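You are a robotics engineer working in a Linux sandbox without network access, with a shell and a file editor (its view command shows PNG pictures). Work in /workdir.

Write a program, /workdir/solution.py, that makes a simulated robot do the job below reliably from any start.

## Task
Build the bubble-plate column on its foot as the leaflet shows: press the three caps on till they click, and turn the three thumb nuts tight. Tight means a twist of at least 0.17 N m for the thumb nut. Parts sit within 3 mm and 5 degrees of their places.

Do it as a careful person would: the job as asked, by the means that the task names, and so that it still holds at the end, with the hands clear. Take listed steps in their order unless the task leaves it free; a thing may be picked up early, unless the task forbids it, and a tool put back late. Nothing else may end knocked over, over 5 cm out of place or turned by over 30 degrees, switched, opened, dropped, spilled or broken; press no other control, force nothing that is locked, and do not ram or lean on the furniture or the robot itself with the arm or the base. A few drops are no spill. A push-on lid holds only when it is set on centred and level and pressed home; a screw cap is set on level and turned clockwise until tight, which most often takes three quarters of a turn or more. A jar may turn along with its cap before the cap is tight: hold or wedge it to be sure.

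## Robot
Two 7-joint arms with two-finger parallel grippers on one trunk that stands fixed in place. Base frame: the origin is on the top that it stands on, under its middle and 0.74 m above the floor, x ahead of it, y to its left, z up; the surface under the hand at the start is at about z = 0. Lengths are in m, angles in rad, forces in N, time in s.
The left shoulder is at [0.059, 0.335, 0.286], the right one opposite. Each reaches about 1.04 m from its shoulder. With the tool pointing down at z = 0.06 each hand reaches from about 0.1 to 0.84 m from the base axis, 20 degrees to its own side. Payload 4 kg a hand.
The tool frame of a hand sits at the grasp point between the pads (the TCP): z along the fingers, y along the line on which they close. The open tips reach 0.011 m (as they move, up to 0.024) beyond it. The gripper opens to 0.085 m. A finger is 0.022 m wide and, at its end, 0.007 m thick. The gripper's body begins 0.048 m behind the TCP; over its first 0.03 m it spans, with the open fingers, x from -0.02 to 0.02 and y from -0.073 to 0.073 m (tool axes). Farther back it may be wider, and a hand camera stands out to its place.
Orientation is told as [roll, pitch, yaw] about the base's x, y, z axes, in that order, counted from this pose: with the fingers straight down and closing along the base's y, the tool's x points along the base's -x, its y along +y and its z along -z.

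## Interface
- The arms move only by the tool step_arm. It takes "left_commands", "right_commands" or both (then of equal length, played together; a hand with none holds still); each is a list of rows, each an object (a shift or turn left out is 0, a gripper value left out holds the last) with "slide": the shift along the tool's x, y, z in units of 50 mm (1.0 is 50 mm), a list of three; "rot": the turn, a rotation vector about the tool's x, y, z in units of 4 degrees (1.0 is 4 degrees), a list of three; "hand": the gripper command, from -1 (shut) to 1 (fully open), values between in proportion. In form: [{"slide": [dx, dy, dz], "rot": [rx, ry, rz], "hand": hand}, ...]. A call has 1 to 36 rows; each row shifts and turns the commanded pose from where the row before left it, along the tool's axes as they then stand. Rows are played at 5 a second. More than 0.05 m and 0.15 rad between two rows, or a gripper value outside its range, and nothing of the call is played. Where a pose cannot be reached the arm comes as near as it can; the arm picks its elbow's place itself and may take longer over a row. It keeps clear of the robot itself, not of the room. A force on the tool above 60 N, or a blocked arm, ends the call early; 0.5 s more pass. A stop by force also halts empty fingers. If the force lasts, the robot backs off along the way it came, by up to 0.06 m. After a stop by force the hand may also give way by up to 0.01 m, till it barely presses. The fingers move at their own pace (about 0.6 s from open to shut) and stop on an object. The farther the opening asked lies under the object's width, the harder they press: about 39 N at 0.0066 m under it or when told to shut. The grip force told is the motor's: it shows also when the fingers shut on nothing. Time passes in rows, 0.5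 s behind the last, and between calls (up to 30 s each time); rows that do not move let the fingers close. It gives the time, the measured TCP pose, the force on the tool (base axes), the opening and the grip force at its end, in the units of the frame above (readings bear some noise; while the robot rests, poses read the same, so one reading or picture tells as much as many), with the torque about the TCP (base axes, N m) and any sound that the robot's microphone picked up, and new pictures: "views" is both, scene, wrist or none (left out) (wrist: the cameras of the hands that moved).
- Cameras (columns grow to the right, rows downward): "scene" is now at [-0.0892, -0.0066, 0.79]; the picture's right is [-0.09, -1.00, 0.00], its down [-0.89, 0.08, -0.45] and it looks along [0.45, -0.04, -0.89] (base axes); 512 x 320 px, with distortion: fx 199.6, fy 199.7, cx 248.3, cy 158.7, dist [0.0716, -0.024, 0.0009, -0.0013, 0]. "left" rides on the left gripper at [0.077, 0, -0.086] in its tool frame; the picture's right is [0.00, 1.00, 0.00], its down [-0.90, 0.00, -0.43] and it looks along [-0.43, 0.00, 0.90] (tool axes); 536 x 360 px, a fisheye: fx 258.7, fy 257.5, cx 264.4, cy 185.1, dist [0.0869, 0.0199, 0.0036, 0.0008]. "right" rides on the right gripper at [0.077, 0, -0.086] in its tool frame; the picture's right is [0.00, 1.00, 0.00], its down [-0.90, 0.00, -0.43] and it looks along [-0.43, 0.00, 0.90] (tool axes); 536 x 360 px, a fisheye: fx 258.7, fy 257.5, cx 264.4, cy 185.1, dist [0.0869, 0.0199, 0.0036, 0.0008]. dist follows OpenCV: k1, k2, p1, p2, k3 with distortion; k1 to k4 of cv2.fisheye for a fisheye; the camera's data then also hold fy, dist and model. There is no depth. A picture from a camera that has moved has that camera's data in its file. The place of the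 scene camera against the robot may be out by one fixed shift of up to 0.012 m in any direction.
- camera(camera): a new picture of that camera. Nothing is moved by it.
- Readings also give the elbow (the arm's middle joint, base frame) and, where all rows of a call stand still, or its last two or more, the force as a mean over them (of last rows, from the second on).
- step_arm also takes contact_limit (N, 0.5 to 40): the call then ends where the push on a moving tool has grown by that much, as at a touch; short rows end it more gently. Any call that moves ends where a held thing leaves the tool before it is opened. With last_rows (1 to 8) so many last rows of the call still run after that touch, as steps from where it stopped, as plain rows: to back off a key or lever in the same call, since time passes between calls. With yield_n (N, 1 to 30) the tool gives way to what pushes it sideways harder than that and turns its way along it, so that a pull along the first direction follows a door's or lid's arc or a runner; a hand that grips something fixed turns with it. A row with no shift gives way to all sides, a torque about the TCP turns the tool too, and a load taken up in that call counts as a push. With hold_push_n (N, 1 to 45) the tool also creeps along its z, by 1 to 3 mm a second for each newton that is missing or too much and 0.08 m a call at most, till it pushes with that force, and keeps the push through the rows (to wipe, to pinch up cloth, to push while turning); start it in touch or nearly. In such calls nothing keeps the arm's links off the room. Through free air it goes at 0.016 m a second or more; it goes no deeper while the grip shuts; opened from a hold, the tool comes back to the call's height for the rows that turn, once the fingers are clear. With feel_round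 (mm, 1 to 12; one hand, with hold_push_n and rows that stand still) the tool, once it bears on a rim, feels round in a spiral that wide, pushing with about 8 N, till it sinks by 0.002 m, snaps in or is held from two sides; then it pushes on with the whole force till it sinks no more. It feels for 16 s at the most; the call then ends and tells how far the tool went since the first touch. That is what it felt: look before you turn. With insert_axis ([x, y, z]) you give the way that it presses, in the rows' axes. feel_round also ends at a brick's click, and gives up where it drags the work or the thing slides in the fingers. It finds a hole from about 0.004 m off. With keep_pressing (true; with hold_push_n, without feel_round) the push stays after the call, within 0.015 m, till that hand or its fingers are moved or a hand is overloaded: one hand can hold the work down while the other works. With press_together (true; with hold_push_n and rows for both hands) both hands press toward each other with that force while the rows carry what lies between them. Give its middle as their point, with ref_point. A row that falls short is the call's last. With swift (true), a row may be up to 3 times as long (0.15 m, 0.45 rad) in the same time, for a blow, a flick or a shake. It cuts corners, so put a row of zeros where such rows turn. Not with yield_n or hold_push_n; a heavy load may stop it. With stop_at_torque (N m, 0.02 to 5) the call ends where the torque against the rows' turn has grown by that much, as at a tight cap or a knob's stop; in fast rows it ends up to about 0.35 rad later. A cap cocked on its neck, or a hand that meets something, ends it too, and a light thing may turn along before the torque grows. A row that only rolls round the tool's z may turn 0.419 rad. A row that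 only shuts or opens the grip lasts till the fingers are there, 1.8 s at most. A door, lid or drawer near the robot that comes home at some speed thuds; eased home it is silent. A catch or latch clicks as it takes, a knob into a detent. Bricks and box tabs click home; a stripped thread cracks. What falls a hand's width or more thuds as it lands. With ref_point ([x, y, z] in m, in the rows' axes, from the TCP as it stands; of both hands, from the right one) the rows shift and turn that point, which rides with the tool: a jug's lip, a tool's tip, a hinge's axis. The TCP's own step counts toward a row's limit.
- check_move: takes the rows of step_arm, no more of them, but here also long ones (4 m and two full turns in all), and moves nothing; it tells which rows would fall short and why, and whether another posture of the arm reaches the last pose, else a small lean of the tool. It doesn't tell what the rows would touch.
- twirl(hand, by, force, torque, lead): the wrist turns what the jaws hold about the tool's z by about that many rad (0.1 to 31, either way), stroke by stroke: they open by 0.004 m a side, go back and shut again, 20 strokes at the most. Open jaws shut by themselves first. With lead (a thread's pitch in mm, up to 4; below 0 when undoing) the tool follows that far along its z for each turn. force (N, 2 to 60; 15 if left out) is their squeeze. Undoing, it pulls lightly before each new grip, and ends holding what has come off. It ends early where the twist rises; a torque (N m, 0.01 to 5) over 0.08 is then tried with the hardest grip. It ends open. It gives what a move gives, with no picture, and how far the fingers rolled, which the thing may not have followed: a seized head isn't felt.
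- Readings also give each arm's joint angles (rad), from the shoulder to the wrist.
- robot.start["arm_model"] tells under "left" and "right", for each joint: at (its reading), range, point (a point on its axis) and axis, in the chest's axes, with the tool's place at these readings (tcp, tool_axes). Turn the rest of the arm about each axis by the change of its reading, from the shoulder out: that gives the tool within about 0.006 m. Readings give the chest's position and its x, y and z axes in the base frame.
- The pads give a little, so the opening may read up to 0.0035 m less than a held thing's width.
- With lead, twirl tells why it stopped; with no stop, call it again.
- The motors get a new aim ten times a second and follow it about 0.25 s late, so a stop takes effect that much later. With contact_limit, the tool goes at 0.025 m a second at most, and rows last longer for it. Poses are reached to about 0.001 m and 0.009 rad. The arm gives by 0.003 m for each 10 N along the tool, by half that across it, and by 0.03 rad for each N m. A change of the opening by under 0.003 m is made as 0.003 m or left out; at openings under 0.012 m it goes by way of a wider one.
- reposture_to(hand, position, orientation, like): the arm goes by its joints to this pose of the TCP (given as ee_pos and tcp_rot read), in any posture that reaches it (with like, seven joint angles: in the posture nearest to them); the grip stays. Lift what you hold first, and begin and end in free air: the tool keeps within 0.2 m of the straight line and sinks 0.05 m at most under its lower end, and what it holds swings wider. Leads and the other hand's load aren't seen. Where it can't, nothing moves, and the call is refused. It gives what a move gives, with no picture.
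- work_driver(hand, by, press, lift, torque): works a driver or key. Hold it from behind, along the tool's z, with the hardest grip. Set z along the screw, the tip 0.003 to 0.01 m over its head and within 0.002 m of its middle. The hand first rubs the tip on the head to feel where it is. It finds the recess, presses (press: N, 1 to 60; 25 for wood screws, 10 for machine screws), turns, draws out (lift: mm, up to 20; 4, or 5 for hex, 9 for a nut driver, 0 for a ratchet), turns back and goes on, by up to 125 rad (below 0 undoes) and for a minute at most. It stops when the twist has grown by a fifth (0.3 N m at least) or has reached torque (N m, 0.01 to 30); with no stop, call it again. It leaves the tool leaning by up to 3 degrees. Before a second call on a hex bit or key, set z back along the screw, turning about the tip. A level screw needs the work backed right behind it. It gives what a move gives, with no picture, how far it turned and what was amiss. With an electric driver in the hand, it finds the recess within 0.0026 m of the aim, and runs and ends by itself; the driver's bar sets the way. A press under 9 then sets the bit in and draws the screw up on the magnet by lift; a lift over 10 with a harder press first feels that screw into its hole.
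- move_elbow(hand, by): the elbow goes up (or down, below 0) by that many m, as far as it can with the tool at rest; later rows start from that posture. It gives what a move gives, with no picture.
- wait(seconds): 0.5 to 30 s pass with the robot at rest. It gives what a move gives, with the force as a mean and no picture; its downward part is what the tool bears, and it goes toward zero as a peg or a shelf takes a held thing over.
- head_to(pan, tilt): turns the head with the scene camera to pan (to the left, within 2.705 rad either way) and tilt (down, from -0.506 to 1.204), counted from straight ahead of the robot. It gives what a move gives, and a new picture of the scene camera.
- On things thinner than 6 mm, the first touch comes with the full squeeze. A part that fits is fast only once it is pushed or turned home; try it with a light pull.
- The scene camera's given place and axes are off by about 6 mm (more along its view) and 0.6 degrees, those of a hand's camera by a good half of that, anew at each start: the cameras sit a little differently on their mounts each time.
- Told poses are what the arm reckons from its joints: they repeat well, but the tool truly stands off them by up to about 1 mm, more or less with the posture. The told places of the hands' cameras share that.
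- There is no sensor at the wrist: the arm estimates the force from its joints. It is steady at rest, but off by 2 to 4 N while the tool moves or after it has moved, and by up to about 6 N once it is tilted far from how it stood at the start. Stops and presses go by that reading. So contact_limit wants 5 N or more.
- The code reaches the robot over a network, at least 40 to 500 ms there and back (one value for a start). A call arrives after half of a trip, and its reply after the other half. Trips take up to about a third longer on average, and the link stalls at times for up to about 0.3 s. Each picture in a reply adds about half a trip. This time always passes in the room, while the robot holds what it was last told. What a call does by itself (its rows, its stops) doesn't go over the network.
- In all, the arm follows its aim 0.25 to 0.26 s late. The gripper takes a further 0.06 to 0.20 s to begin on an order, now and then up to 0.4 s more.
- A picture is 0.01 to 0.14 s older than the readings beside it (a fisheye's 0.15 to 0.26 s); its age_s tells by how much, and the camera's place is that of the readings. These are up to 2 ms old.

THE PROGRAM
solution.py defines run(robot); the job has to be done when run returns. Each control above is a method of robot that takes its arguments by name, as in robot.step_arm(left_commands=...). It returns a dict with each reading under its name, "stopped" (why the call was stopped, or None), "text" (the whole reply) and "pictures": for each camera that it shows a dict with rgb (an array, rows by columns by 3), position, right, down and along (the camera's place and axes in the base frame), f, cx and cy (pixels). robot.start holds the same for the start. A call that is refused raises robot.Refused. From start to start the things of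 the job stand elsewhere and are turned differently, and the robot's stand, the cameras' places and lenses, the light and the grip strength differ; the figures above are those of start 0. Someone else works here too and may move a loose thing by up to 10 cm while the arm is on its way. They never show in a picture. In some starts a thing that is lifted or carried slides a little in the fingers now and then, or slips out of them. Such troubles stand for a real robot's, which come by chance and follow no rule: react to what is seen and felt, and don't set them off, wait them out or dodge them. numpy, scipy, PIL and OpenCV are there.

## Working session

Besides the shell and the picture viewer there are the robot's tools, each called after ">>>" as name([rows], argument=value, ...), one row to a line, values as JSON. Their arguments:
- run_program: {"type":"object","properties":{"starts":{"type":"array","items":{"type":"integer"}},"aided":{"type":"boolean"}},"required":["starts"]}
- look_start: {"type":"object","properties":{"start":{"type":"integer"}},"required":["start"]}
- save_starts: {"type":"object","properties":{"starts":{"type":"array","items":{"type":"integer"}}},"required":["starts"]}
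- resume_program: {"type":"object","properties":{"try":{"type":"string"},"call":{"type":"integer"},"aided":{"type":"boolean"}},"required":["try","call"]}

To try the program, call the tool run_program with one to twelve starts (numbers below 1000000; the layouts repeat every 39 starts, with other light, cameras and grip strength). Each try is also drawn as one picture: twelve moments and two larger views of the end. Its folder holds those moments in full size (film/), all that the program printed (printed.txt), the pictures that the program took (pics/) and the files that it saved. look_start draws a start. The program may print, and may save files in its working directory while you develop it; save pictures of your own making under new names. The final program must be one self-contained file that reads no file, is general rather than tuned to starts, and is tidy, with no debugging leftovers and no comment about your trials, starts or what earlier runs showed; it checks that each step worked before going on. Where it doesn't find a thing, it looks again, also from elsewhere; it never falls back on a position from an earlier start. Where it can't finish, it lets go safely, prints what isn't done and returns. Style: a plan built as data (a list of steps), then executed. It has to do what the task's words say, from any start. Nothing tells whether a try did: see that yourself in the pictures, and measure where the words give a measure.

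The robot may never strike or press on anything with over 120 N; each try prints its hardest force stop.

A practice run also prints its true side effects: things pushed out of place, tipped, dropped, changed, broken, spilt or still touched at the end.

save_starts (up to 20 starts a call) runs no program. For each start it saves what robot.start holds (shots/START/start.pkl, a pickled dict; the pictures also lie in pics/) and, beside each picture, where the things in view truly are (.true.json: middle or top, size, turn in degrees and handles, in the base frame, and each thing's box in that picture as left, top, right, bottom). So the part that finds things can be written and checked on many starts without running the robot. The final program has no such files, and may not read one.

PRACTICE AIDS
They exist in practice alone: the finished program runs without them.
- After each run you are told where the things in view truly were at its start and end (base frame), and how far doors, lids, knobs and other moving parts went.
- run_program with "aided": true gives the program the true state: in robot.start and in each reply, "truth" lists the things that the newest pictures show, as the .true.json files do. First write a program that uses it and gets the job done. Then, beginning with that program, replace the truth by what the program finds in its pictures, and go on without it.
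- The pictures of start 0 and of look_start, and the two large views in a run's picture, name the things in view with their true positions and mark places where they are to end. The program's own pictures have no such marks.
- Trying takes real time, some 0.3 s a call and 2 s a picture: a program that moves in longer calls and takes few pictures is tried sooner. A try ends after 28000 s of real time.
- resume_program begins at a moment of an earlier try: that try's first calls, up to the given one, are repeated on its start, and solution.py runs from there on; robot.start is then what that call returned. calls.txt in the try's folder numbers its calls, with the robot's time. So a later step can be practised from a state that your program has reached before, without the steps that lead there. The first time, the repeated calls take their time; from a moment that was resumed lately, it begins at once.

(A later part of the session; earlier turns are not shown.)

View /workdir/runs/054_start1097/film.png

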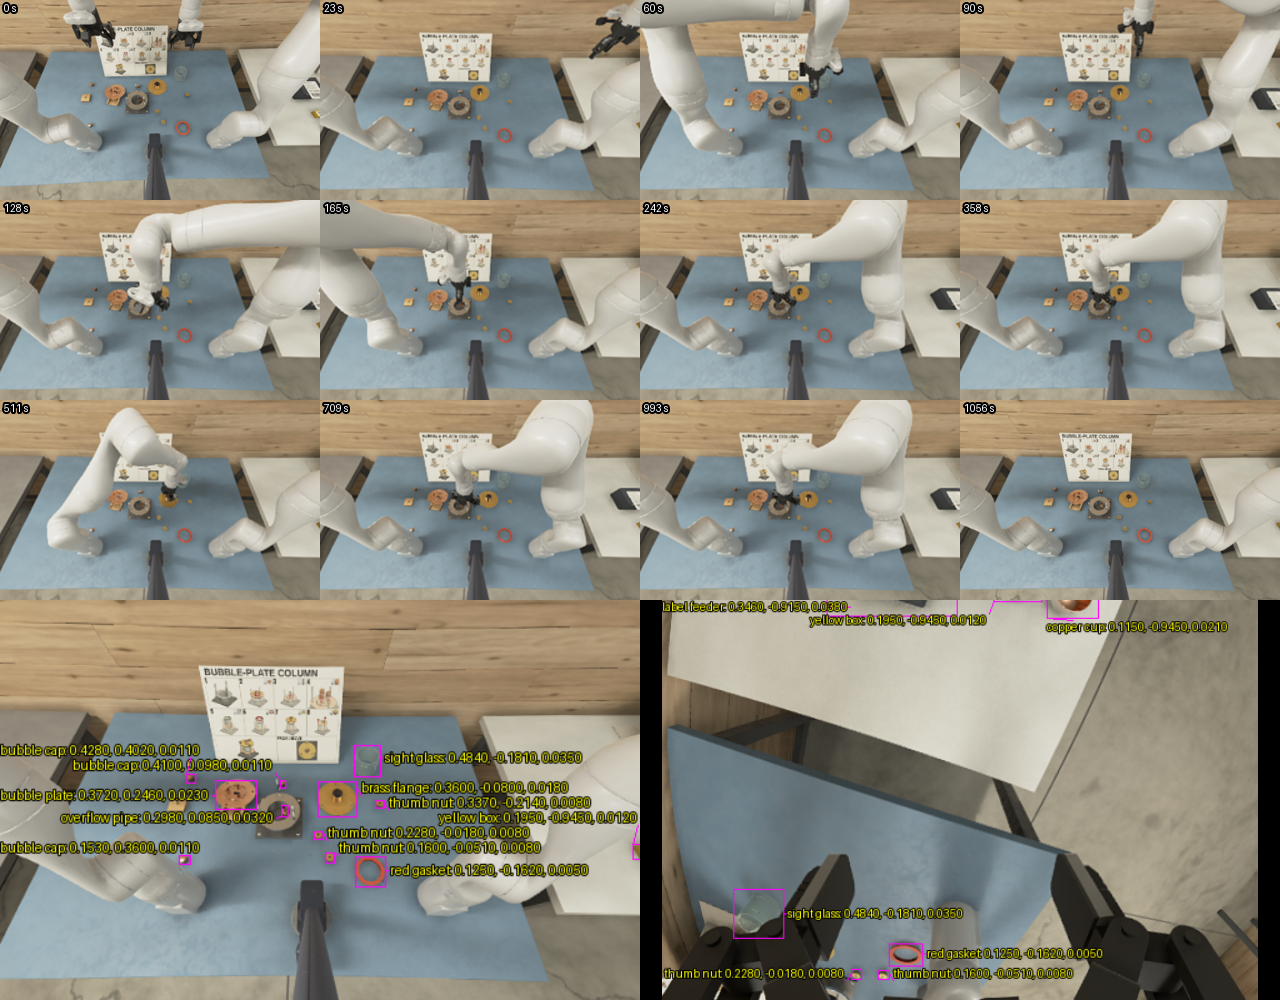

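```bash
cd /workdir; grep -n "^def \|^class \|    def " solution.py | sed -n 95,260p; grep -n twirl runs/054_start1107/calls.txt; ls runs/054_start1097/pics | wc -l; ls runs | grep -E "start(5|44|83|1019|1058|1097)$"
```

```text
720:def nearest_edges(view, pixels, normals, reach):
736:def refine(thing, views, leeway, others=(), reaches=(4, 2.5, 1.5, 1.5), axes=None, arm=None):
746:    def placed(x):
749:    def misses(x):
791:def likeness(tint, colour):
800:class Chart:
804:    def __init__(self, views, table, low, high, screens=()):
822:    def spread(self, coarse):
825:    def cells(self, points):
830:    def knows(self, points):
835:    def footprint(self, points, margin):
841:    def explain(self, thing, margin=6 * MM):
844:    def stencil(self, feature, inside, outside):
848:    def offsets(self, reach):
852:    def seeds(self, shape, count):
861:    def blobs(self, depth=1.5 * PITCH):
872:def find_leaflet(chart, table):
887:def best_views(views, point, count=6, others=()):
888:    def shows(view):
892:    def coarseness(view):
898:def likeliest(things):
902:def disc(radius, pitch):
907:def slid(thing, views, shifts, others=()):
913:def turned(thing, views, others=()):
919:def credit(thing, views, others=()):
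933:def resting(shape, spot, level=0.0, tilt=0.0, yaw=0.0):
940:def at_other_levels(thing):
947:def fitted(guesses, views, shifts, others):
957:def leeway_of(thing):
963:def around(spot, things):
968:def find_foot(chart, views):
980:def calibrate(arm, foot, views, leeway):
998:def find_large(shape, chart, views, things):
1014:def find_lying(shape, tilt, spot, level, views, shifts, others):
1016:    def best(spot, yaws, shifts):
1025:def find_small(shapes, blob, views, things, levels=(0.0,), any_way_up=False):
1041:class Room:
1045:    def __init__(self, arm, table, points, other):
1052:    def tree(self):
1055:    def gap(self, T, width):
1065:    def free(self, T, width, load=None):
1073:    def clear_of(self, T, way, width):
1086:    def easiest(self, poses, width):
1088:        def effort(T):
1094:        def crowding(T, opening, backs):
1112:    def detours(self, a, b):
1128:    def route(self, goal, width):
1148:    def travel(self, goal, width=None):
1163:    def look_pose(self, target, eye, yaw, period=TURN, haste=1.0):
1182:class World:
1183:    def __init__(self, robot):
1195:    def other(self, arm):
1198:    def room(self, arm, but=(), other=None):
1203:    def make_way(self, arm):
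1210:    def travel(self, arm, goal, width=None):
1214:    def park(self, arm):
1216:        def go_aside(*distances):
1229:    def look(self, arm, target, eye, **wishes):
1239:    def look_round(self, target, height, arms=None, count=3):
1252:    def find_table(self):
1259:    def survey(self):
1274:    def chart(self, views, spot=None, reach=0.0):
1282:    def find_fixtures(self, views):
1289:    def circle_foot(self, arm, foot):
1300:    def find_foot(self, views):
1320:    def missing(self):
1324:    def things(self, but=None):
1327:    def lose(self, thing):
1331:    def admit(self, chart, found, least):
1341:    def update(self, views, spot=None, reach=0.0):
1371:    def map_clutter(self, chart, views):
1385:    def take_stock(self):
1392:    def inspect(self, spot, height=0.19, reach=0.11):
1399:    def settle_way_up(self, thing, views):
1410:    def locate(self, shape, near=None):
1444:class Hold:
1469:class Grasp:
1478:def width_of(shape):
1482:def turns_of(shape):
1487:def pinched(shape, strip, grip):
1495:def grips(shape, slanted):
1512:def plan_grasp(world, thing, goals, slanted, start):
1535:def track(world, thing, views):
1547:def way_out(world, thing):
1560:def fit_load(world, view, start, leeway, reaches):
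1567:def take(world, thing, views, grasp):
1593:def check_load(world, arm):
1601:    def best(guesses, leeway, reaches):
1618:def bring(world, arm, goal, entry, blind=False):
1646:def lower(arm, tool, slack, searches=0):
1648:    def height():
1669:def let_go(world, arm, opening):
1679:def withdraw(world, arm):
1687:def leave_load(world, arm):
1693:def free_spots(world, shape, but=None):
1705:def distinct_spots(world, shape, but=None):
1713:def set_down(world, arm, goal, blind=False):
1723:def put_away(world, arm, blind=False):
1734:def plans_aside(world, thing):
1736:    def plan(start, goals):
1740:    def lying(spot, yaw, short=0.0):
1758:def stand_aside(world, thing, views, make_room=True):
1783:class Seat:
1800:def seen_by(world, arm):
1805:def seat_pose(world, seat):
1813:def builders(world):
1817:def examine(world, seat, arms=None, least=LIKELY):
1837:def confirm(world, seat, arms=None, least=LIKELY):
1853:def clear_foot(world):
1863:def fetch(world, seat):
1876:def clicks(arm):
1880:def set_in(world, seat):
1904:def reach_for(world, thing, height, width):
1922:def press_home(world, seat):
1941:def turn_nut(arm, nut, angle, **options):
1953:def reach_nut(world, nut):
1957:def run_down(world, seat):
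1973:def squeeze_nut(arm):
1984:def stands_fast(arm):
2005:def tighten(world, seats):
2044:def recover(world, unload):
2061:def get_clear(world):
2072:def perform(world, title, action, *arguments):
2087:def stand_back(world):
2094:def run(robot):
794:794 1684.3 s twirl
795:795 1752.7 s twirl
886:886 2007.3 s twirl
887:887 2084.1 s twirl
899:899 2113.9 s twirl
981:981 2340.7 s twirl
982:982 2370.7 s twirl
995:995 2438.3 s twirl
1023:1023 2533.7 s twirl
1071:1071 2629.0 s twirl
1107:1107 2697.8 s twirl
1144:1144 2764.0 s twirl
1179:1179 2841.6 s twirl
1216:1216 2920.5 s twirl
1272:1272 3017.0 s twirl
1306:1306 3074.3 s twirl
116
034_start5
038_start5
054_start1097
```

```bash
cd /workdir; sed -n 1038,1180p solution.py; sed -n 1440,1900p solution.py
```

```text
# ---------------------------------------------------------------- moving about

class Room:
    """What one arm must keep clear of just now: points with a radius each, the wall and the table."""
    AMPLE = 0.03

    def __init__(self, arm, table, points, other):
        self.arm, self.table = arm, table
        self.points = np.vstack([points, other[0]])
        self.radii = np.r_[np.zeros(len(points)), other[1]]
        self.tall = (self.points[:, 2] > 0.1) & (np.hypot(*(self.points - arm.shoulder)[:, :2].T) > 0.07)

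    @cached_property
    def tree(self):
        return cKDTree(self.points[self.radii == 0])

    def gap(self, T, width):
        """The least room round the hand and the arm at this pose, up to ample."""
        local = apply(inverse(T), self.points)
        near = (np.abs(local - [0.02, 0, -0.165]) < (self.radii + self.AMPLE)[:, None] + [0.08, 0.075, 0.195]).all(1)
        corners, links = apply(T, hand_corners(width)), self.arm.links(*self.arm.joints(T))
        return min((gaps(local[near], hand_boxes(width)) - self.radii[near]).min(initial=self.AMPLE),
                   (cdist(links, self.points[self.tall]) - self.radii[self.tall]).min() - LINK_RADIUS - 0.01,
                   self.table.to_wall(corners).min() - 0.025,
                   self.table.to_wall(links).min() - LINK_RADIUS - 0.025)

    def free(self, T, width, load=None):
        """The same, counting the table top and what the hand holds."""
        least = min(self.gap(T, width), lowest(T, width))
        if load is not None:
            skin = apply(T @ load.pose, load.shape.skin[::len(load.shape.skin) // 300 + 1])
            least = min(least, skin[:, 2].min(), self.tree.query(skin, distance_upper_bound=self.AMPLE)[0].min())
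        return least

    def clear_of(self, T, way, width):
        """The nearest pose along this way that is higher than a loose part can be, and as clear as it gets."""
        load, best, most = self.arm.load, T, -np.inf
        for distance in np.arange(0, 0.25, 0.005):
            out = shifted(T, distance * way)
            height = min(lowest(out, width), apply(out, load.skin)[:, 2].min() if load else 1)
            space = self.free(out, width, load) if height > 0.085 else height - 1
            if space > most + 1 * MM:
                best, most = out, space
            if space > 0.016 or height > 0.18 or self.arm.strain(shifted(out, 0.005 * way), TURN) > 1.02:
                break
        return best

    def easiest(self, poses, width):
        """The best of these tool poses for fingers round a part that wide: its cost, the pose and their opening."""
        def effort(T):
            if slant_cost(T) == np.inf or min(lowest(T, width), lowest(T, spread)) < 0.8 * MM or self.arm.shuns(T):
                return np.inf
            strain = max(self.arm.strain(T), self.arm.strain(shifted(T, 0.11 * UP)))
            return strain ** 6 + slant_cost(T) + 4 * T[2, 1] ** 2 if strain < 0.99 else np.inf

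        def crowding(T, opening, backs):
            least = self.AMPLE
            for back in backs:
                least = min(least, self.gap(shifted(T, back * outward(T)), opening))
                if least < 0.7 * MM:
                    return np.inf
            return 2 * max(0, 1 - least / (7 * MM)) ** 2

        best, spread = (np.inf, None, None), round(min(width + 16 * MM, FULL_OPEN), 4)
        for cost, T in sorted(((effort(T), T) for T in poses), key=lambda choice: choice[0]):
            shut = crowding(T, width, (0,)) if cost < best[0] else np.inf
            for spare, price in ((16 * MM, 0.0), (7 * MM, 0.3)):
                if cost + shut + price < best[0]:
                    opening = round(min(width + spare, FULL_OPEN), 4)
                    total = cost + price + max(shut, crowding(T, opening, (0, 0.02, 0.045, 0.08)))
                    best = (total, T, opening) if total < best[0] else best
        return best

    def detours(self, a, b):
        """Postures to pass between two others, the plainest first: up, round the shoulder and down."""
        arm = self.arm
        for detour, height in itertools.product(range(4), (0, 0.1, 0.14, 0.18, 0.22, 0.27, 0.32, 0.38)):
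            up, over = arm.raised(a, height), arm.raised(b, height)
            clear = np.r_[0.4, (a[1] + b[1]) / 4, max(up[2], over[2])]
            between = [[], [np.r_[over[:3], up[3:]]], [np.r_[up[:3], over[3:]]],
                       [np.r_[clear, up[3:]], np.r_[clear, over[3:]]]]
            yield [up, *between[detour], over]
        chance = np.random.default_rng(0)
        for height in chance.uniform(0.15, 0.38, 150):
            headings = a[1] + np.sort(chance.random(2)) * (b[1] - a[1])
            between = [np.r_[chance.uniform(0.28, 0.48), heading, height, roll, 0, 0]
                       for heading, roll in zip(headings, chance.choice([a[3], b[3], np.pi], 2))]
            yield [arm.raised(a, height), *between, arm.raised(b, height)]

    def route(self, goal, width):
        """Legs of a way to the goal that keeps clear of things, or None."""
        arm = self.arm
        a, b = arm.present_posture(), arm.posture(goal)
        wanted = min(0.022, *(self.free(T, width, arm.load) - 2 * MM for T in (arm.aim, goal)))
        best, most = None, min(wanted, 4 * MM)
        for between in self.detours(a, b):
            stations = [a, *between, b]
            legs = [arm.sweep(p, q) for p, q in zip(stations, stations[1:]) if not np.allclose(p, q)] or [[goal]]
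            least = wanted
            for T in itertools.chain(*legs):
                least = min(least, self.free(T, width, arm.load)) if arm.strain(T, TURN) < 1.04 else -1
                if least < most:
                    break
            else:
                best, most = legs, least + 2 * MM
                if most >= wanted:
                    break
        return best

    def travel(self, goal, width=None):
        arm = self.arm
        legs = self.route(goal, max(arm.width, width or 0))
        if legs is None:
            raise Trouble(f"there is no clear way for the {arm.name} arm")
        arm.parked = False
        arm.raise_elbow()
        for leg in legs:
            stopped = arm.follow(leg, 0.025 if arm.load else 0.04, width, **({"contact_limit": 20} if arm.wary else {}))
            if stopped:
                arm.wary |= "force" in stopped
                raise Trouble(f"the {arm.name} arm was {stopped}")
            arm.raise_elbow()
        arm.settle(goal)

    def look_pose(self, target, eye, yaw, period=TURN, haste=1.0):
        """The handiest tool pose that has the camera at the eye and the target in full view, with its cost."""
        arm, choices = self.arm, []
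        heading, roll = np.arctan2(*(eye - arm.shoulder)[1::-1]), arm.present_posture()[3]
        for lean, turn in itertools.product(np.array([0, 15, -15, 30, -30, 45]) * DEG, np.arange(0, TURN, 15 * DEG)):
            R = rot(polar(lean, heading - 90 * DEG)) @ (spin(turn) @ DOWN)[:3, :3]
            T = pose(eye - R @ CAMERA_MOUNT[:3, 3], R)
            x, y, z = apply(inverse(T @ CAMERA_MOUNT), target)
            aside, down = np.arctan2(x, z), np.arctan2(y, z)
            if abs(aside) < 36 * DEG and -31 * DEG < down < 1 * DEG and arm.strain(T) < 0.95 and not arm.shuns(T):
                cost = 2 * abs(lean) + 3 * (down + 14 * DEG) ** 2 + aside ** 2 + arm.strain(T) ** 4
                cost += 0.15 * haste * abs(arm.posture(T)[3] - roll) + abs(wrap(turn - yaw, period))
                choices.append((cost, T))
        choices.sort(key=lambda choice: choice[0])
        return next(((cost, T) for cost, T in choices if self.free(T, FULL_OPEN) > 0.018), (np.inf, None))


# ---------------------------------------------------------------- what the robot knows

# ---------------------------------------------------------------- taking hold and setting down

@dataclass(frozen=True)
class Hold:
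    """Where a part can be pinched, in millimetres: upright strips (bottom, top) at a place, the part's width there,
    heights for the finger tips when they come from above, the best first, and how far the tool may lean."""
    place: tuple
    strips: tuple
    width: float
    tips: tuple
    most_lean: int
    yaws: tuple = (0,)


HOLDS = {PLATE: Hold((10.25, 0), ((9, 18),), 44.4, (9.5, 12), 45, (0, 180)),
         PIPE: Hold((0, 0), ((24, 48), (0, 16)), 12.4, (34, 38, 42), 150),
         CAP: Hold((0, 0), ((0, 19),), 19.6, (10, 12, 6), 150),
         GLASS: Hold((0, 0), ((35, 70),), 75, (50, 58), 60),
         GASKET: Hold((0, 34.5), ((6, 10),), 11.5, (2, 4.5, 6), 30, (0, 180)),
         FLANGE: Hold((0, 0), ((10, 36),), 35, (14, 22), 45, tuple(range(0, 120, 20))),
         NUT: Hold((0, 0), ((6, 16),), 23.8, (5.5, 8, 10), 150)}
EASY = 3.6
IN_HAND = np.array([0.6 * MM, 3 * MM, 0.5 * MM, 0.3 * DEG, 0.3 * DEG, 0])
FIRM = np.array([0.15 * MM, 0.3 * MM, 0.15 * MM, 0.15 * DEG, 0.15 * DEG, 0])
SLIDING = np.array([4 * MM, 1 * MM, 4 * MM, 1 * DEG, 4 * DEG, 0])


@dataclass
class Grasp:
    cost: float
    arm: Arm = None
    tool: np.ndarray = None
    grip: np.ndarray = None
    opening: float = 0.0
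    goal: np.ndarray = None


def width_of(shape):
    return round(HOLDS[shape].width * MM, 4)


def turns_of(shape):
    """The turns about its own axis that leave a part as it was."""
    return [spin(angle) for angle in np.arange(0, TURN - 1e-6, shape.period or 4 * DEG)]


def pinched(shape, strip, grip):
    """The length of the strip that lies between the pads, as a share of what is needed to hold the part well."""
    points = np.array([[*HOLDS[shape].place, z] for z in np.arange(strip[0] + 0.5, strip[1])]) * MM
    x, _, z = apply(inverse(grip), points).T
    return ((np.abs(x) < 9.5 * MM) & (z < tip_reach(width_of(shape)))).sum() / min(len(points), 10)


@lru_cache(maxsize=None)
def grips(shape, slanted):
    """Tool poses in the part's own axes that hold it, each with a cost."""
    hold, width, found = HOLDS[shape], width_of(shape), []
    ways = [(0.3 * rank, hold.strips[0], tip, 0, 0) for rank, tip in enumerate(hold.tips)]
    leans = range(-hold.most_lean, hold.most_lean + 1, 15) if slanted else ()
    for strip, lean, depth in itertools.product(hold.strips, leans, (8, 5, 2)):
        heights = np.mean(strip) + np.array([0, 0.25 * np.ptp(strip) * np.sign(np.cos(lean * DEG))])
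        ways += [(0.4 + (8 - depth) / 10, strip, height, lean, depth) for height in heights if lean]
    for (cost, strip, height, lean, depth), yaw, aside in itertools.product(ways, hold.yaws, (0, 4, -4, 8, -8)):
        grip = (pose(np.array([*hold.place, height]) * MM) @ spin(yaw * DEG) @ pose(rotation=rot([0, lean * DEG, 0]))
                @ DOWN @ pose([aside * MM, 0, depth * MM - tip_reach(width)]))
        share, skin = pinched(shape, strip, grip), apply(inverse(grip), shape.skin)
        if share >= 0.5 and gaps(skin, hand_boxes(round(width + 5 * MM, 4))).min() > 0.7 * MM:
            found.append((cost + (aside / 8) ** 2 + max(0, 1 - share), grip))
    return found


def plan_grasp(world, thing, goals, slanted, start):
    """The easiest way to take a thing from a start such that the same grip can set it at a goal.

    Each goal is given with its arm.
    """
    shape, best, choices = thing.shape, Grasp(np.inf), []
    rooms = {arm: world.room(arm, but=[thing]) for arm, _ in goals}
    turns = np.array(turns_of(shape))
    for cost, grip in grips(shape, slanted):
        least = sum(min(map(slant_cost, place @ turns @ grip)) for place in (start, goals[0][1]))
        choices.append((cost + least, cost, grip))
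    for least, cost, grip in for_up_to(45, sorted(choices, key=lambda choice: choice[0])):
        if least >= best.cost - 0.15:
            break
        picks = {arm: room.easiest(start @ turns @ grip, width_of(shape)) for arm, room in rooms.items()}
        for arm, goal in goals:
            taking, tool, opening = picks[arm]
            if cost + taking < best.cost:
                total = cost + taking + rooms[arm].easiest(goal @ turns @ grip, width_of(shape))[0]
                best = Grasp(total, arm, tool, grip, opening, goal) if total < best.cost else best
    return best


def track(world, thing, views):
    """Fits the thing anew to these views. The last one must still show it in its place."""
    others = around(thing.middle, world.things(thing))
    leeway = np.minimum(leeway_of(thing) + TURNING * bool(thing.shape.period), [1, 1, 0.5 * MM, 1, 1, 1])
    last = refine(thing, views[-1:], leeway, others, (4, 2.5, 1.5))
    faded = credit(last, views[-1:], others) < STILL_THERE.get(thing.shape, 0.7 * LIKELY)
    if faded or apart(last.middle, thing.middle) > 4 * MM:
        world.lose(thing)
        raise Trouble(f"the {thing.shape.name} is no longer in its place")
    thing.pose = refine(thing, views, leeway, others, (2.5, 1.5)).pose


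def way_out(world, thing):
    """The least sideways shift that gets a thing out from under whatever hangs over it."""
    skin = thing.skin[::len(thing.skin) // 600 + 1]
    points = np.vstack([other.skin for other in world.column + world.loose])
    points = points[(points[:, 2] > skin[:, 2].min() + 0.01) & (np.hypot(*(points - thing.middle)[:, :2].T) < 0.12)]
    tree = cKDTree(points[:, :2])
    for shift in sorted(disc(0.04, 4 * MM), key=np.linalg.norm) if len(points) else ():
        distances, nearest = tree.query((skin + shift)[:, :2])
        if not ((distances < 3 * MM) & (points[nearest, 2] > skin[:, 2])).any():
            return shift
    return np.zeros(3)


def fit_load(world, view, start, leeway, reaches):
    """The held part's pose in the tool's axes, as the view shows it."""
    leeway = leeway + TURNING * bool(start.shape.period)
    fit = refine(Thing(start.shape, view.tool @ start.pose), [view], leeway, world.column, reaches, view.tool[:3, :3])
    return Thing(fit.shape, inverse(view.tool) @ fit.pose, fit.support)


def take(world, thing, views, grasp):
    """Picks the thing up, with a look at it before each move."""
    arm, shape, grip, way = grasp.arm, thing.shape, grasp.grip, outward(grasp.tool)
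    thing.pose = grasp.tool @ inverse(grip)
    views = [view for view in views if view.arm is arm]
    world.travel(arm, world.room(arm).clear_of(grasp.tool, way, grasp.opening), grasp.opening)
    for back in (0.008 + thing.skin[:, 2].max() - lowest(grasp.tool, width_of(shape)), 0.0):
        views.append(arm.picture())
        track(world, thing, views)
        arm.creep(shifted(thing.pose @ grip, back * way), 4 * MM if back else 2 * MM)
    views.append(arm.picture())
    track(world, thing, views)
    arm.grip(0)
    arm.rest()
    if abs(arm.width - width_of(shape)) > 3 * MM:
        raise Trouble(f"the fingers did not close on the {shape.name}")
    view = arm.picture()
    arm.load = fit_load(world, view, Thing(shape, inverse(view.tool) @ thing.pose), IN_HAND, (4, 2.5, 1.5))
    arm.sighting = fit_load(world, view, arm.load, SLIDING, (2, 1.5, 1.5))
    world.lose(thing)
    shift = way_out(world, thing)
    for step in [3 * MM * UP, shift, 8 * MM * UP] if shift.any() else [10 * MM * UP]:
        arm.go(shifted(arm.aim, step), 3 * MM)
    arm.go(world.room(arm).clear_of(arm.aim, UP, arm.width), 0.01)


def check_load(world, arm):
    """Looks how the part sits in the fingers now: as before, slid downward or, on clear evidence, in any other way."""
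    shape, before = arm.load.shape, arm.sighting
    if abs(arm.width - width_of(shape)) > 4 * MM:
        raise Trouble(f"the {shape.name} has left the fingers")
    view = arm.picture()
    down, shifts = -view.tool[2, :3], disc(0.012, MM)[:, [0, 2, 1]] @ view.tool[:3, :3].T

    def best(guesses, leeway, reaches):
        return likeliest(fit_load(world, view, Thing(shape, guess), leeway, reaches) for guess in guesses)

    pitched = (view.tool @ pose(rotation=rot([0, pitch * DEG, 0])) @ before.pose for pitch in range(-20, 21, 4))
    anywhere = likeliest(slid(Thing(shape, guess), [view], shifts, world.column) for guess in pitched)
    firm = best([before.pose], FIRM, (1.5, 1.5))
    sunk = best([shifted(before.pose, depth * MM * down) for depth in np.arange(1.5, 14)],
                FIRM + np.r_[0.7 * MM * np.abs(down), 0, 0, 0], (1.5, 1.5))
    moved = best([before.pose, inverse(view.tool) @ anywhere.pose], SLIDING, (3, 2, 1.5, 1.5))
    now, _ = max(zip((firm, sunk, moved), (0, 0.1, 0.23)), key=lambda choice: choice[0].support - choice[1])
    change = now.pose @ inverse(before.pose)
    if max(firm.support, sunk.support, moved.support) < 0.5 * before.support:
        raise Trouble(f"the {shape.name} is not to be seen in the fingers")
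    if now is not firm:
        arm.load, arm.sighting = Thing(shape, change @ arm.load.pose), now


def bring(world, arm, goal, entry, blind=False):
    """Carries the held part to just above the height where it enters its place.

    Gives the tool's pose with the part at the goal, and the opening that lets it go there.
    """
    shape, room = arm.load.shape, world.room(arm)
    turns, chosen = [goal @ turn for turn in turns_of(shape)], None
    for stage in ("away", "over", "near"):
        held = arm.load
        if stage != "away" and not blind:
            check_load(world, arm)
        if chosen is None or arm.load is not held:
            _, tool, opening = room.easiest([T @ inverse(arm.load.pose) for T in turns], width_of(shape))
            if tool is None:
                raise Trouble(f"the {shape.name} sits badly in the fingers")
            chosen = tool
        over = room.clear_of(shifted(chosen, (entry - goal[2, 3]) * UP), UP, arm.width)
        if stage == "away":
            world.travel(arm, over)
        else:
            if np.linalg.norm(rotvec(inverse(arm.aim) @ chosen)) > 12 * DEG:
                arm.go(room.clear_of(arm.aim, UP, arm.width), 0.01)
                world.travel(arm, over)
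            arm.go(pose([*chosen[:2, 3], arm.aim[2, 3]], chosen[:3, :3]), 0.005)
            arm.creep(shifted(chosen, (entry - goal[2, 3] + (0.01 if stage == "over" else 0.004)) * UP), 4 * MM)
    return chosen, opening


def lower(arm, tool, slack, searches=0):
    """Lowers the held part until it is borne with the tool at this pose, feeling for the way in where it sticks."""
    def height():
        return (arm.pose - tool)[2, 3]

    arm.aim, track = arm.pose, tool
    for attempt in range(searches + 1):
        if attempt:
            arm.push(10, feel_round=4)
            track = arm.aim
        ends = [(max(height() - 0.012, 0), MM), (0.008, 3 * MM), (-slack - 4 * MM, MM)]
        for end, stride in ends if not attempt or height() > slack else ():
            if end < height() and arm.touch(pose([*track[:2, 3], tool[2, 3] + end], track[:3, :3]), stride):
                break
        if abs(arm.width - width_of(arm.load.shape)) > 4 * MM or apart(arm.pose, tool) > 5 * MM:
            raise Trouble(f"the {arm.load.shape.name} has slid off its place")
        if height() < -slack - 2 * MM:
            raise Trouble(f"nothing bears the {arm.load.shape.name}")
        if height() < slack:
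            return
    raise Trouble(f"the {arm.load.shape.name} does not go down into its place")


def let_go(world, arm, opening):
    """Opens the fingers and backs away; gives the part as it was left."""
    thing = Thing(arm.load.shape, arm.pose @ arm.load.pose, SURE)
    arm.grip(opening)
    arm.load = None
    world.loose.append(thing)
    withdraw(world, arm)
    return thing


def withdraw(world, arm):
    way = UP if arm.load else outward(arm.aim)
    arm.follow(arm.line(shifted(arm.aim, 0.012 * way)), 3 * MM)
    arm.follow(arm.line(world.room(arm).clear_of(arm.aim, way, arm.width)), 0.01)
    arm.rest()
    arm.aim = arm.pose


def leave_load(world, arm):
    """As a last resort, lowers the held part onto whatever is under it and lets go."""
    arm.touch(shifted(arm.aim, -arm.aim[2, 3] * UP), 2 * MM)
    let_go(world, arm, arm.width + 8 * MM)


def free_spots(world, shape, but=None):
    """Free places on the mat for a part, those first that both arms reach well."""
    spots = ground((0.1, -0.5), (0.7, 0.5), 0.02).reshape(-1, 3)
    spots = spots[(world.table.margin(spots) > 0.12) & (world.table.to_wall(spots) > 0.25)]
    taken = np.vstack([world.clutter, *(thing.skin for thing in world.things(but))])
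    space = cKDTree(taken[:, :2]).query(spots[:, :2])[0] - shape.radius
    reach = sum(((np.hypot(*(spots - arm.shoulder)[:, :2].T) - 0.47) / 0.2) ** 4 for arm in world.arms)
    crowd = np.maximum(0, 0.19 - np.hypot(*(spots - world.column[0].pose[:3, 3])[:, :2].T)) / 0.03
    cost = np.minimum(reach, 3 + 0.1 * reach) + crowd + (np.maximum(0, 0.08 - space) / 0.03) ** 2
    return spots[space > 0.03][np.argsort(cost[space > 0.03])]


def distinct_spots(world, shape, but=None):
    spots = []
    for spot in free_spots(world, shape, but):
        if len(spots) < 3 and all(apart(spot, other) > 0.09 for other in spots):
            spots.append(spot)
    return spots


def set_down(world, arm, goal, blind=False):
    """Puts the held part on the mat; blind, it does so without knowing just how the part sits in the fingers."""
    slack = 0.03 if blind else 4 * MM
    tool, opening = bring(world, arm, shifted(goal, slack * UP), goal[2, 3] + slack, blind)
    idle = arm.borne
    lower(arm, shifted(tool, -slack * UP), slack)
    arm.ease(idle)
    let_go(world, arm, opening)


def put_away(world, arm, blind=False):
    """Sets the held part on a free spot, upright if its place in the fingers allows that."""
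    shape, room = arm.load.shape, world.room(arm)
    stances = [(0.0, 0.0), *itertools.product([*TILTS.get(shape, ()), np.pi], np.arange(0, TURN, 45 * DEG))]
    for (tilt, yaw), spot in itertools.product(stances, distinct_spots(world, shape)):
        goal = resting(shape, spot, 0.0, tilt, yaw).pose
        if room.easiest([goal @ turn @ inverse(arm.load.pose) for turn in turns_of(shape)], width_of(shape))[0] < EASY:
            return set_down(world, arm, goal, blind)
    raise Trouble(f"there is no way to set the {shape.name} down")


def plans_aside(world, thing):
    """Grasps that stand the thing on a free spot, then grasps that lay it there for the next one to stand it up."""
    def plan(start, goals):
        world.arms[0].rest()  # planning takes a while, and the link to the robot should not fall silent
        return plan_grasp(world, thing, [(arm, goal) for goal in goals for arm in world.arms], True, start)

    def lying(spot, yaw, short=0.0):
        return resting(shape, spot, 0.0, TILTS[shape][0] + short, yaw).pose

    shape, starts = thing.shape, [thing.pose]
    spots = distinct_spots(world, shape, thing)
    if shape is GLASS:
        starts.append(thing.pose @ pose(shape.height * UP, rot([np.pi, 0, 0])))
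    for spot, start in itertools.product(spots, starts):
        yield plan(start, [pose(spot)])
    for spot in spots if shape in TILTS else ():
        sequels = {yaw: plan(lying(spot, yaw), [pose(spot)]).cost for yaw in np.arange(0, TURN, 45 * DEG)}
        least = min(sequels.values())
        yaws = [yaw for yaw, cost in sequels.items() if cost < max(EASY, least + 0.3)]
        for short in (0, 15 * DEG) if yaws else ():
            grasp = plan(thing.pose, [lying(spot, yaw, short) for yaw in yaws])
            yield replace(grasp, cost=max(grasp.cost, least))


def stand_aside(world, thing, views, make_room=True):
    """Moves a part toward standing upright on a free spot, where it can be taken straight from above."""
    grasp = Grasp(np.inf)
    for plan in for_up_to(180, plans_aside(world, thing)):
        grasp = plan if plan.cost < grasp.cost - 0.5 else grasp
        if grasp.cost < EASY:
            break
    if grasp.arm is None:
        space = {other: apart(other.middle, thing.middle) - other.shape.radius
                 for other in world.loose if other is not thing}
        neighbour = min(space, key=space.get, default=None)
        if not make_room or neighbour is None or space[neighbour] > 0.1:
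            raise Trouble(f"there is no way to take the {thing.shape.name}")
        return stand_aside(world, *world.locate(neighbour.shape, neighbour.middle), False)
    spot = apply(grasp.goal, thing.shape.middle)
    world.inspect(spot, 0.25, 0.13)
    if not any(apart(spot, free) < 0.01 for free in free_spots(world, thing.shape, thing)):
        raise Trouble(f"the spot for the {thing.shape.name} is not free")
    take(world, thing, views, grasp)
    set_down(world, grasp.arm, grasp.goal)


# ---------------------------------------------------------------- the steps

@dataclass(frozen=True)
class Seat:
    """A part's place, in millimetres: the height of its underside there and where it first meets the column,
    how much higher it may stop, and its offset from the axis of the part that centres it."""
    shape: Shape
    base: Shape
    height: float
    entry: float
    slack: float
    radius: float = 0.0
    angle: float = 0.0


THREAD = 1 * MM
NUT_DOWN, NUT_TIGHT = 128.4 * MM, 127 * MM
TIGHT, SQUEEZE = 0.22, 27


def seen_by(world, arm):
    """From the column's poses to the same as this arm reckons them."""
    return arm.foot @ inverse(world.column[0].pose)


def seat_pose(world, seat):
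    base = next(thing for thing in world.column if thing.shape is seat.base)
    yaw = yaw_of(world.column[0].pose)
    yaw += wrap(yaw_of(base.pose) - yaw, TURN / 3) if base.shape.period else 0.0
    place = base.pose[:3, 3] * [1, 1, 0] + polar(seat.radius * MM, yaw + seat.angle * DEG, seat.height * MM)
    return pose(place) @ spin(yaw)


def builders(world):
    return [arm for arm in world.arms if arm.foot is not None]


def examine(world, seat, arms=None, least=LIKELY):
    """The part in or near its seat as close views show it, or None."""
    goal = seat_pose(world, seat)
    target = apply(goal, seat.shape.middle)
    top = max(thing.skin[:, 2].max() for thing in world.column + [Thing(seat.shape, goal)])
    views = world.look_round(target, top + 0.125 - target[2], arms or builders(world))
    views = [view for view in views if view.arm is views[-1].arm]
    if not views:
        raise Trouble("the column cannot be looked at")
    frame = seen_by(world, views[0].arm)
    others = [Thing(thing.shape, frame @ thing.pose) for thing in world.column if thing is not world.seated.get(seat)]
    bands = np.split(np.arange(-6, seat.entry - seat.height + 3) * MM, [4, 9])
    shifts = [np.vstack([disc(2 * MM, MM) + z * UP for z in band]) for band in bands]
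    leeway = np.array([3 * MM, 3 * MM, 3 * MM, 3 * DEG, 3 * DEG, 3 * DEG * bool(seat.shape.period)])
    guesses = (slid(Thing(seat.shape, frame @ goal), views, band, others) for band in shifts)
    fit = likeliest(refine(guess, views, leeway, others, (2.5, 1.5, 1.5)) for guess in guesses)
    fit = Thing(fit.shape, inverse(frame) @ fit.pose, fit.support if fit.shape is GLASS else credit(fit, views, others))
    return fit if fit.support > least else None


def confirm(world, seat, arms=None, least=LIKELY):
    """Looks whether the part sits in its seat, and if so counts it as a part of the column."""
    fit, goal = examine(world, seat, arms, least), seat_pose(world, seat)
    if fit is None:
        return False
    world.loose = [thing for thing in world.loose
                   if thing.shape is not fit.shape or apart(thing.middle, fit.middle) > 0.015]
    proud = (fit.pose - goal)[2, 3] / MM
    if apart(fit.pose, goal) > 2.5 * MM or not -5 < proud < max(seat.slack, 2.8) or tilt_of(fit.pose) > 4.5 * DEG:
        world.loose.append(fit)
        return False
    world.seated[seat] = Thing(fit.shape, pose([*fit.pose[:2, 3], goal[2, 3]]) @ spin(yaw_of(fit.pose)), fit.support)
    world.column.append(world.seated[seat])
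    return True


def clear_foot(world):
    """Takes out whatever lies in the foot."""
    for _ in range(6):
        inside = [thing for thing in world.loose if apart(thing.middle, world.column[0].pose) < RING.radius]
        if not inside:
            return
        stand_aside(world, *world.locate(inside[0].shape, inside[0].middle))
    raise Trouble("something stays in the foot")


def fetch(world, seat):
    """Gets a part for this seat into a hand that can set it in; gives that arm."""
    for most in (2.8, np.inf, np.inf, np.inf, np.inf):
        thing, views = world.locate(seat.shape)
        goals = [(arm, seen_by(world, arm) @ seat_pose(world, seat)) for arm in builders(world)]
        grasp = plan_grasp(world, thing, goals, False, thing.pose)
        if grasp.cost < most:
            take(world, thing, views, grasp)
            return grasp.arm
        stand_aside(world, thing, views)
    raise Trouble(f"there is no way to bring the {seat.shape.name} to its place")


def clicks(arm):
    return any(word in sound for sound in arm.heard for word in ("snap", "click"))


def set_in(world, seat):
    """Puts a part into its seat. A cap is pressed on before it is let go, and is never lifted once it has clicked."""
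    if seat in world.tried and confirm(world, seat, least=SURE):
        return
    arm = fetch(world, seat)
    tool, opening = bring(world, arm, seen_by(world, arm) @ seat_pose(world, seat), seat.entry * MM)
    world.tried.add(seat)
    idle = arm.borne
    arm.heard.clear()
    try:
        lower(arm, tool, seat.slack * MM, searches=3)
    except Trouble:
        if not clicks(arm):
            raise
    if seat.shape is CAP and not clicks(arm):
        arm.push(26)
    if seat.shape is CAP and clicks(arm):
        world.clicked.add(seat)
    arm.ease(idle)
    let_go(world, arm, opening)
    if not confirm(world, seat, [arm]):
```

```bash
cd /workdir; head -c 5000 runs/038_start5/printed.txt; echo; ls runs/038_start5 | head -20; ls runs/054_start1097/pics | tail -40 | tr '\n' ' '; grep -n "camera" runs/054_start1097/calls.txt | tr '\n' ';'
```

```text
slide the plate down the rods: the plate is no longer in its place
set cap 2 on its riser: the right arm does not get to its aim
The column is built: all three caps clicked and all three nuts are tight.

calls.txt
film
film.png
log.txt
pics
printed.txt
solution.py
table.pkl
v000.pkl
v001.pkl
v002.pkl
v003.pkl
v004.pkl
v005.pkl
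v006.pkl
v007.pkl
v008.pkl
v009.pkl
v010.pkl
v011.pkl
194_right.json 194_right.png 198_right.json 198_right.png 211_left.json 211_left.png 214_left.json 214_left.png 218_left.json 218_left.png 224_left.json 224_left.png 227_left.json 227_left.png 230_left.json 230_left.png 233_left.json 233_left.png 249_left.json 249_left.png 254_left.json 254_left.png 284_right.json 284_right.png 289_right.json 289_right.png 294_right.json 294_right.png 316_right.json 316_right.png 321_right.json 321_right.png 326_right.json 326_right.png 348_right.json 348_right.png 353_right.json 353_right.png 358_right.json 358_right.png 13:13 36.0 s camera;16:16 38.7 s camera;19:19 41.5 s camera;22:22 44.2 s camera;25:25 46.9 s camera;31:31 58.7 s camera;34:34 61.4 s camera;37:37 64.1 s camera;42:42 71.5 s camera;45:45 74.2 s camera;53:53 93.6 s camera;56:56 96.5 s camera;59:59 99.2 s camera;62:62 101.9 s camera;65:65 105.5 s camera;68:68 110.7 s camera;71:71 113.4 s camera;74:74 116.8 s camera;78:78 125.0 s camera;81:81 128.3 s camera;86:86 134.6 s camera;89:89 138.4 s camera;92:92 141.9 s camera;96:96 146.6 s camera;103:103 166.0 s camera;106:106 169.5 s camera;109:109 174.5 s camera;112:112 178.3 s camera;115:115 183.3 s camera;118:118 186.8 s camera;129:129 222.1 s camera;134:134 232.1 s camera;140:140 241.7 s camera;157:157 395.4 s camera;160:160 402.2 s camera;164:164 410.6 s camera;175:175 438.3 s camera;178:178 444.9 s camera;182:182 453.9 s camera;187:187 463.9 s camera;190:190 468.6 s camera;193:193 474.7 s camera;196:196 477.6 s camera;211:211 493.9 s camera;216:216 502.0 s camera;244:244 548.9 s camera;249:249 557.9 s camera;254:254 565.1 s camera;273:273 714.4 s camera;278:278 721.5 s camera;283:283 731.1 s camera;302:302 880.3 s camera;307:307 890.0 s camera;312:312 897.1 s camera;
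```

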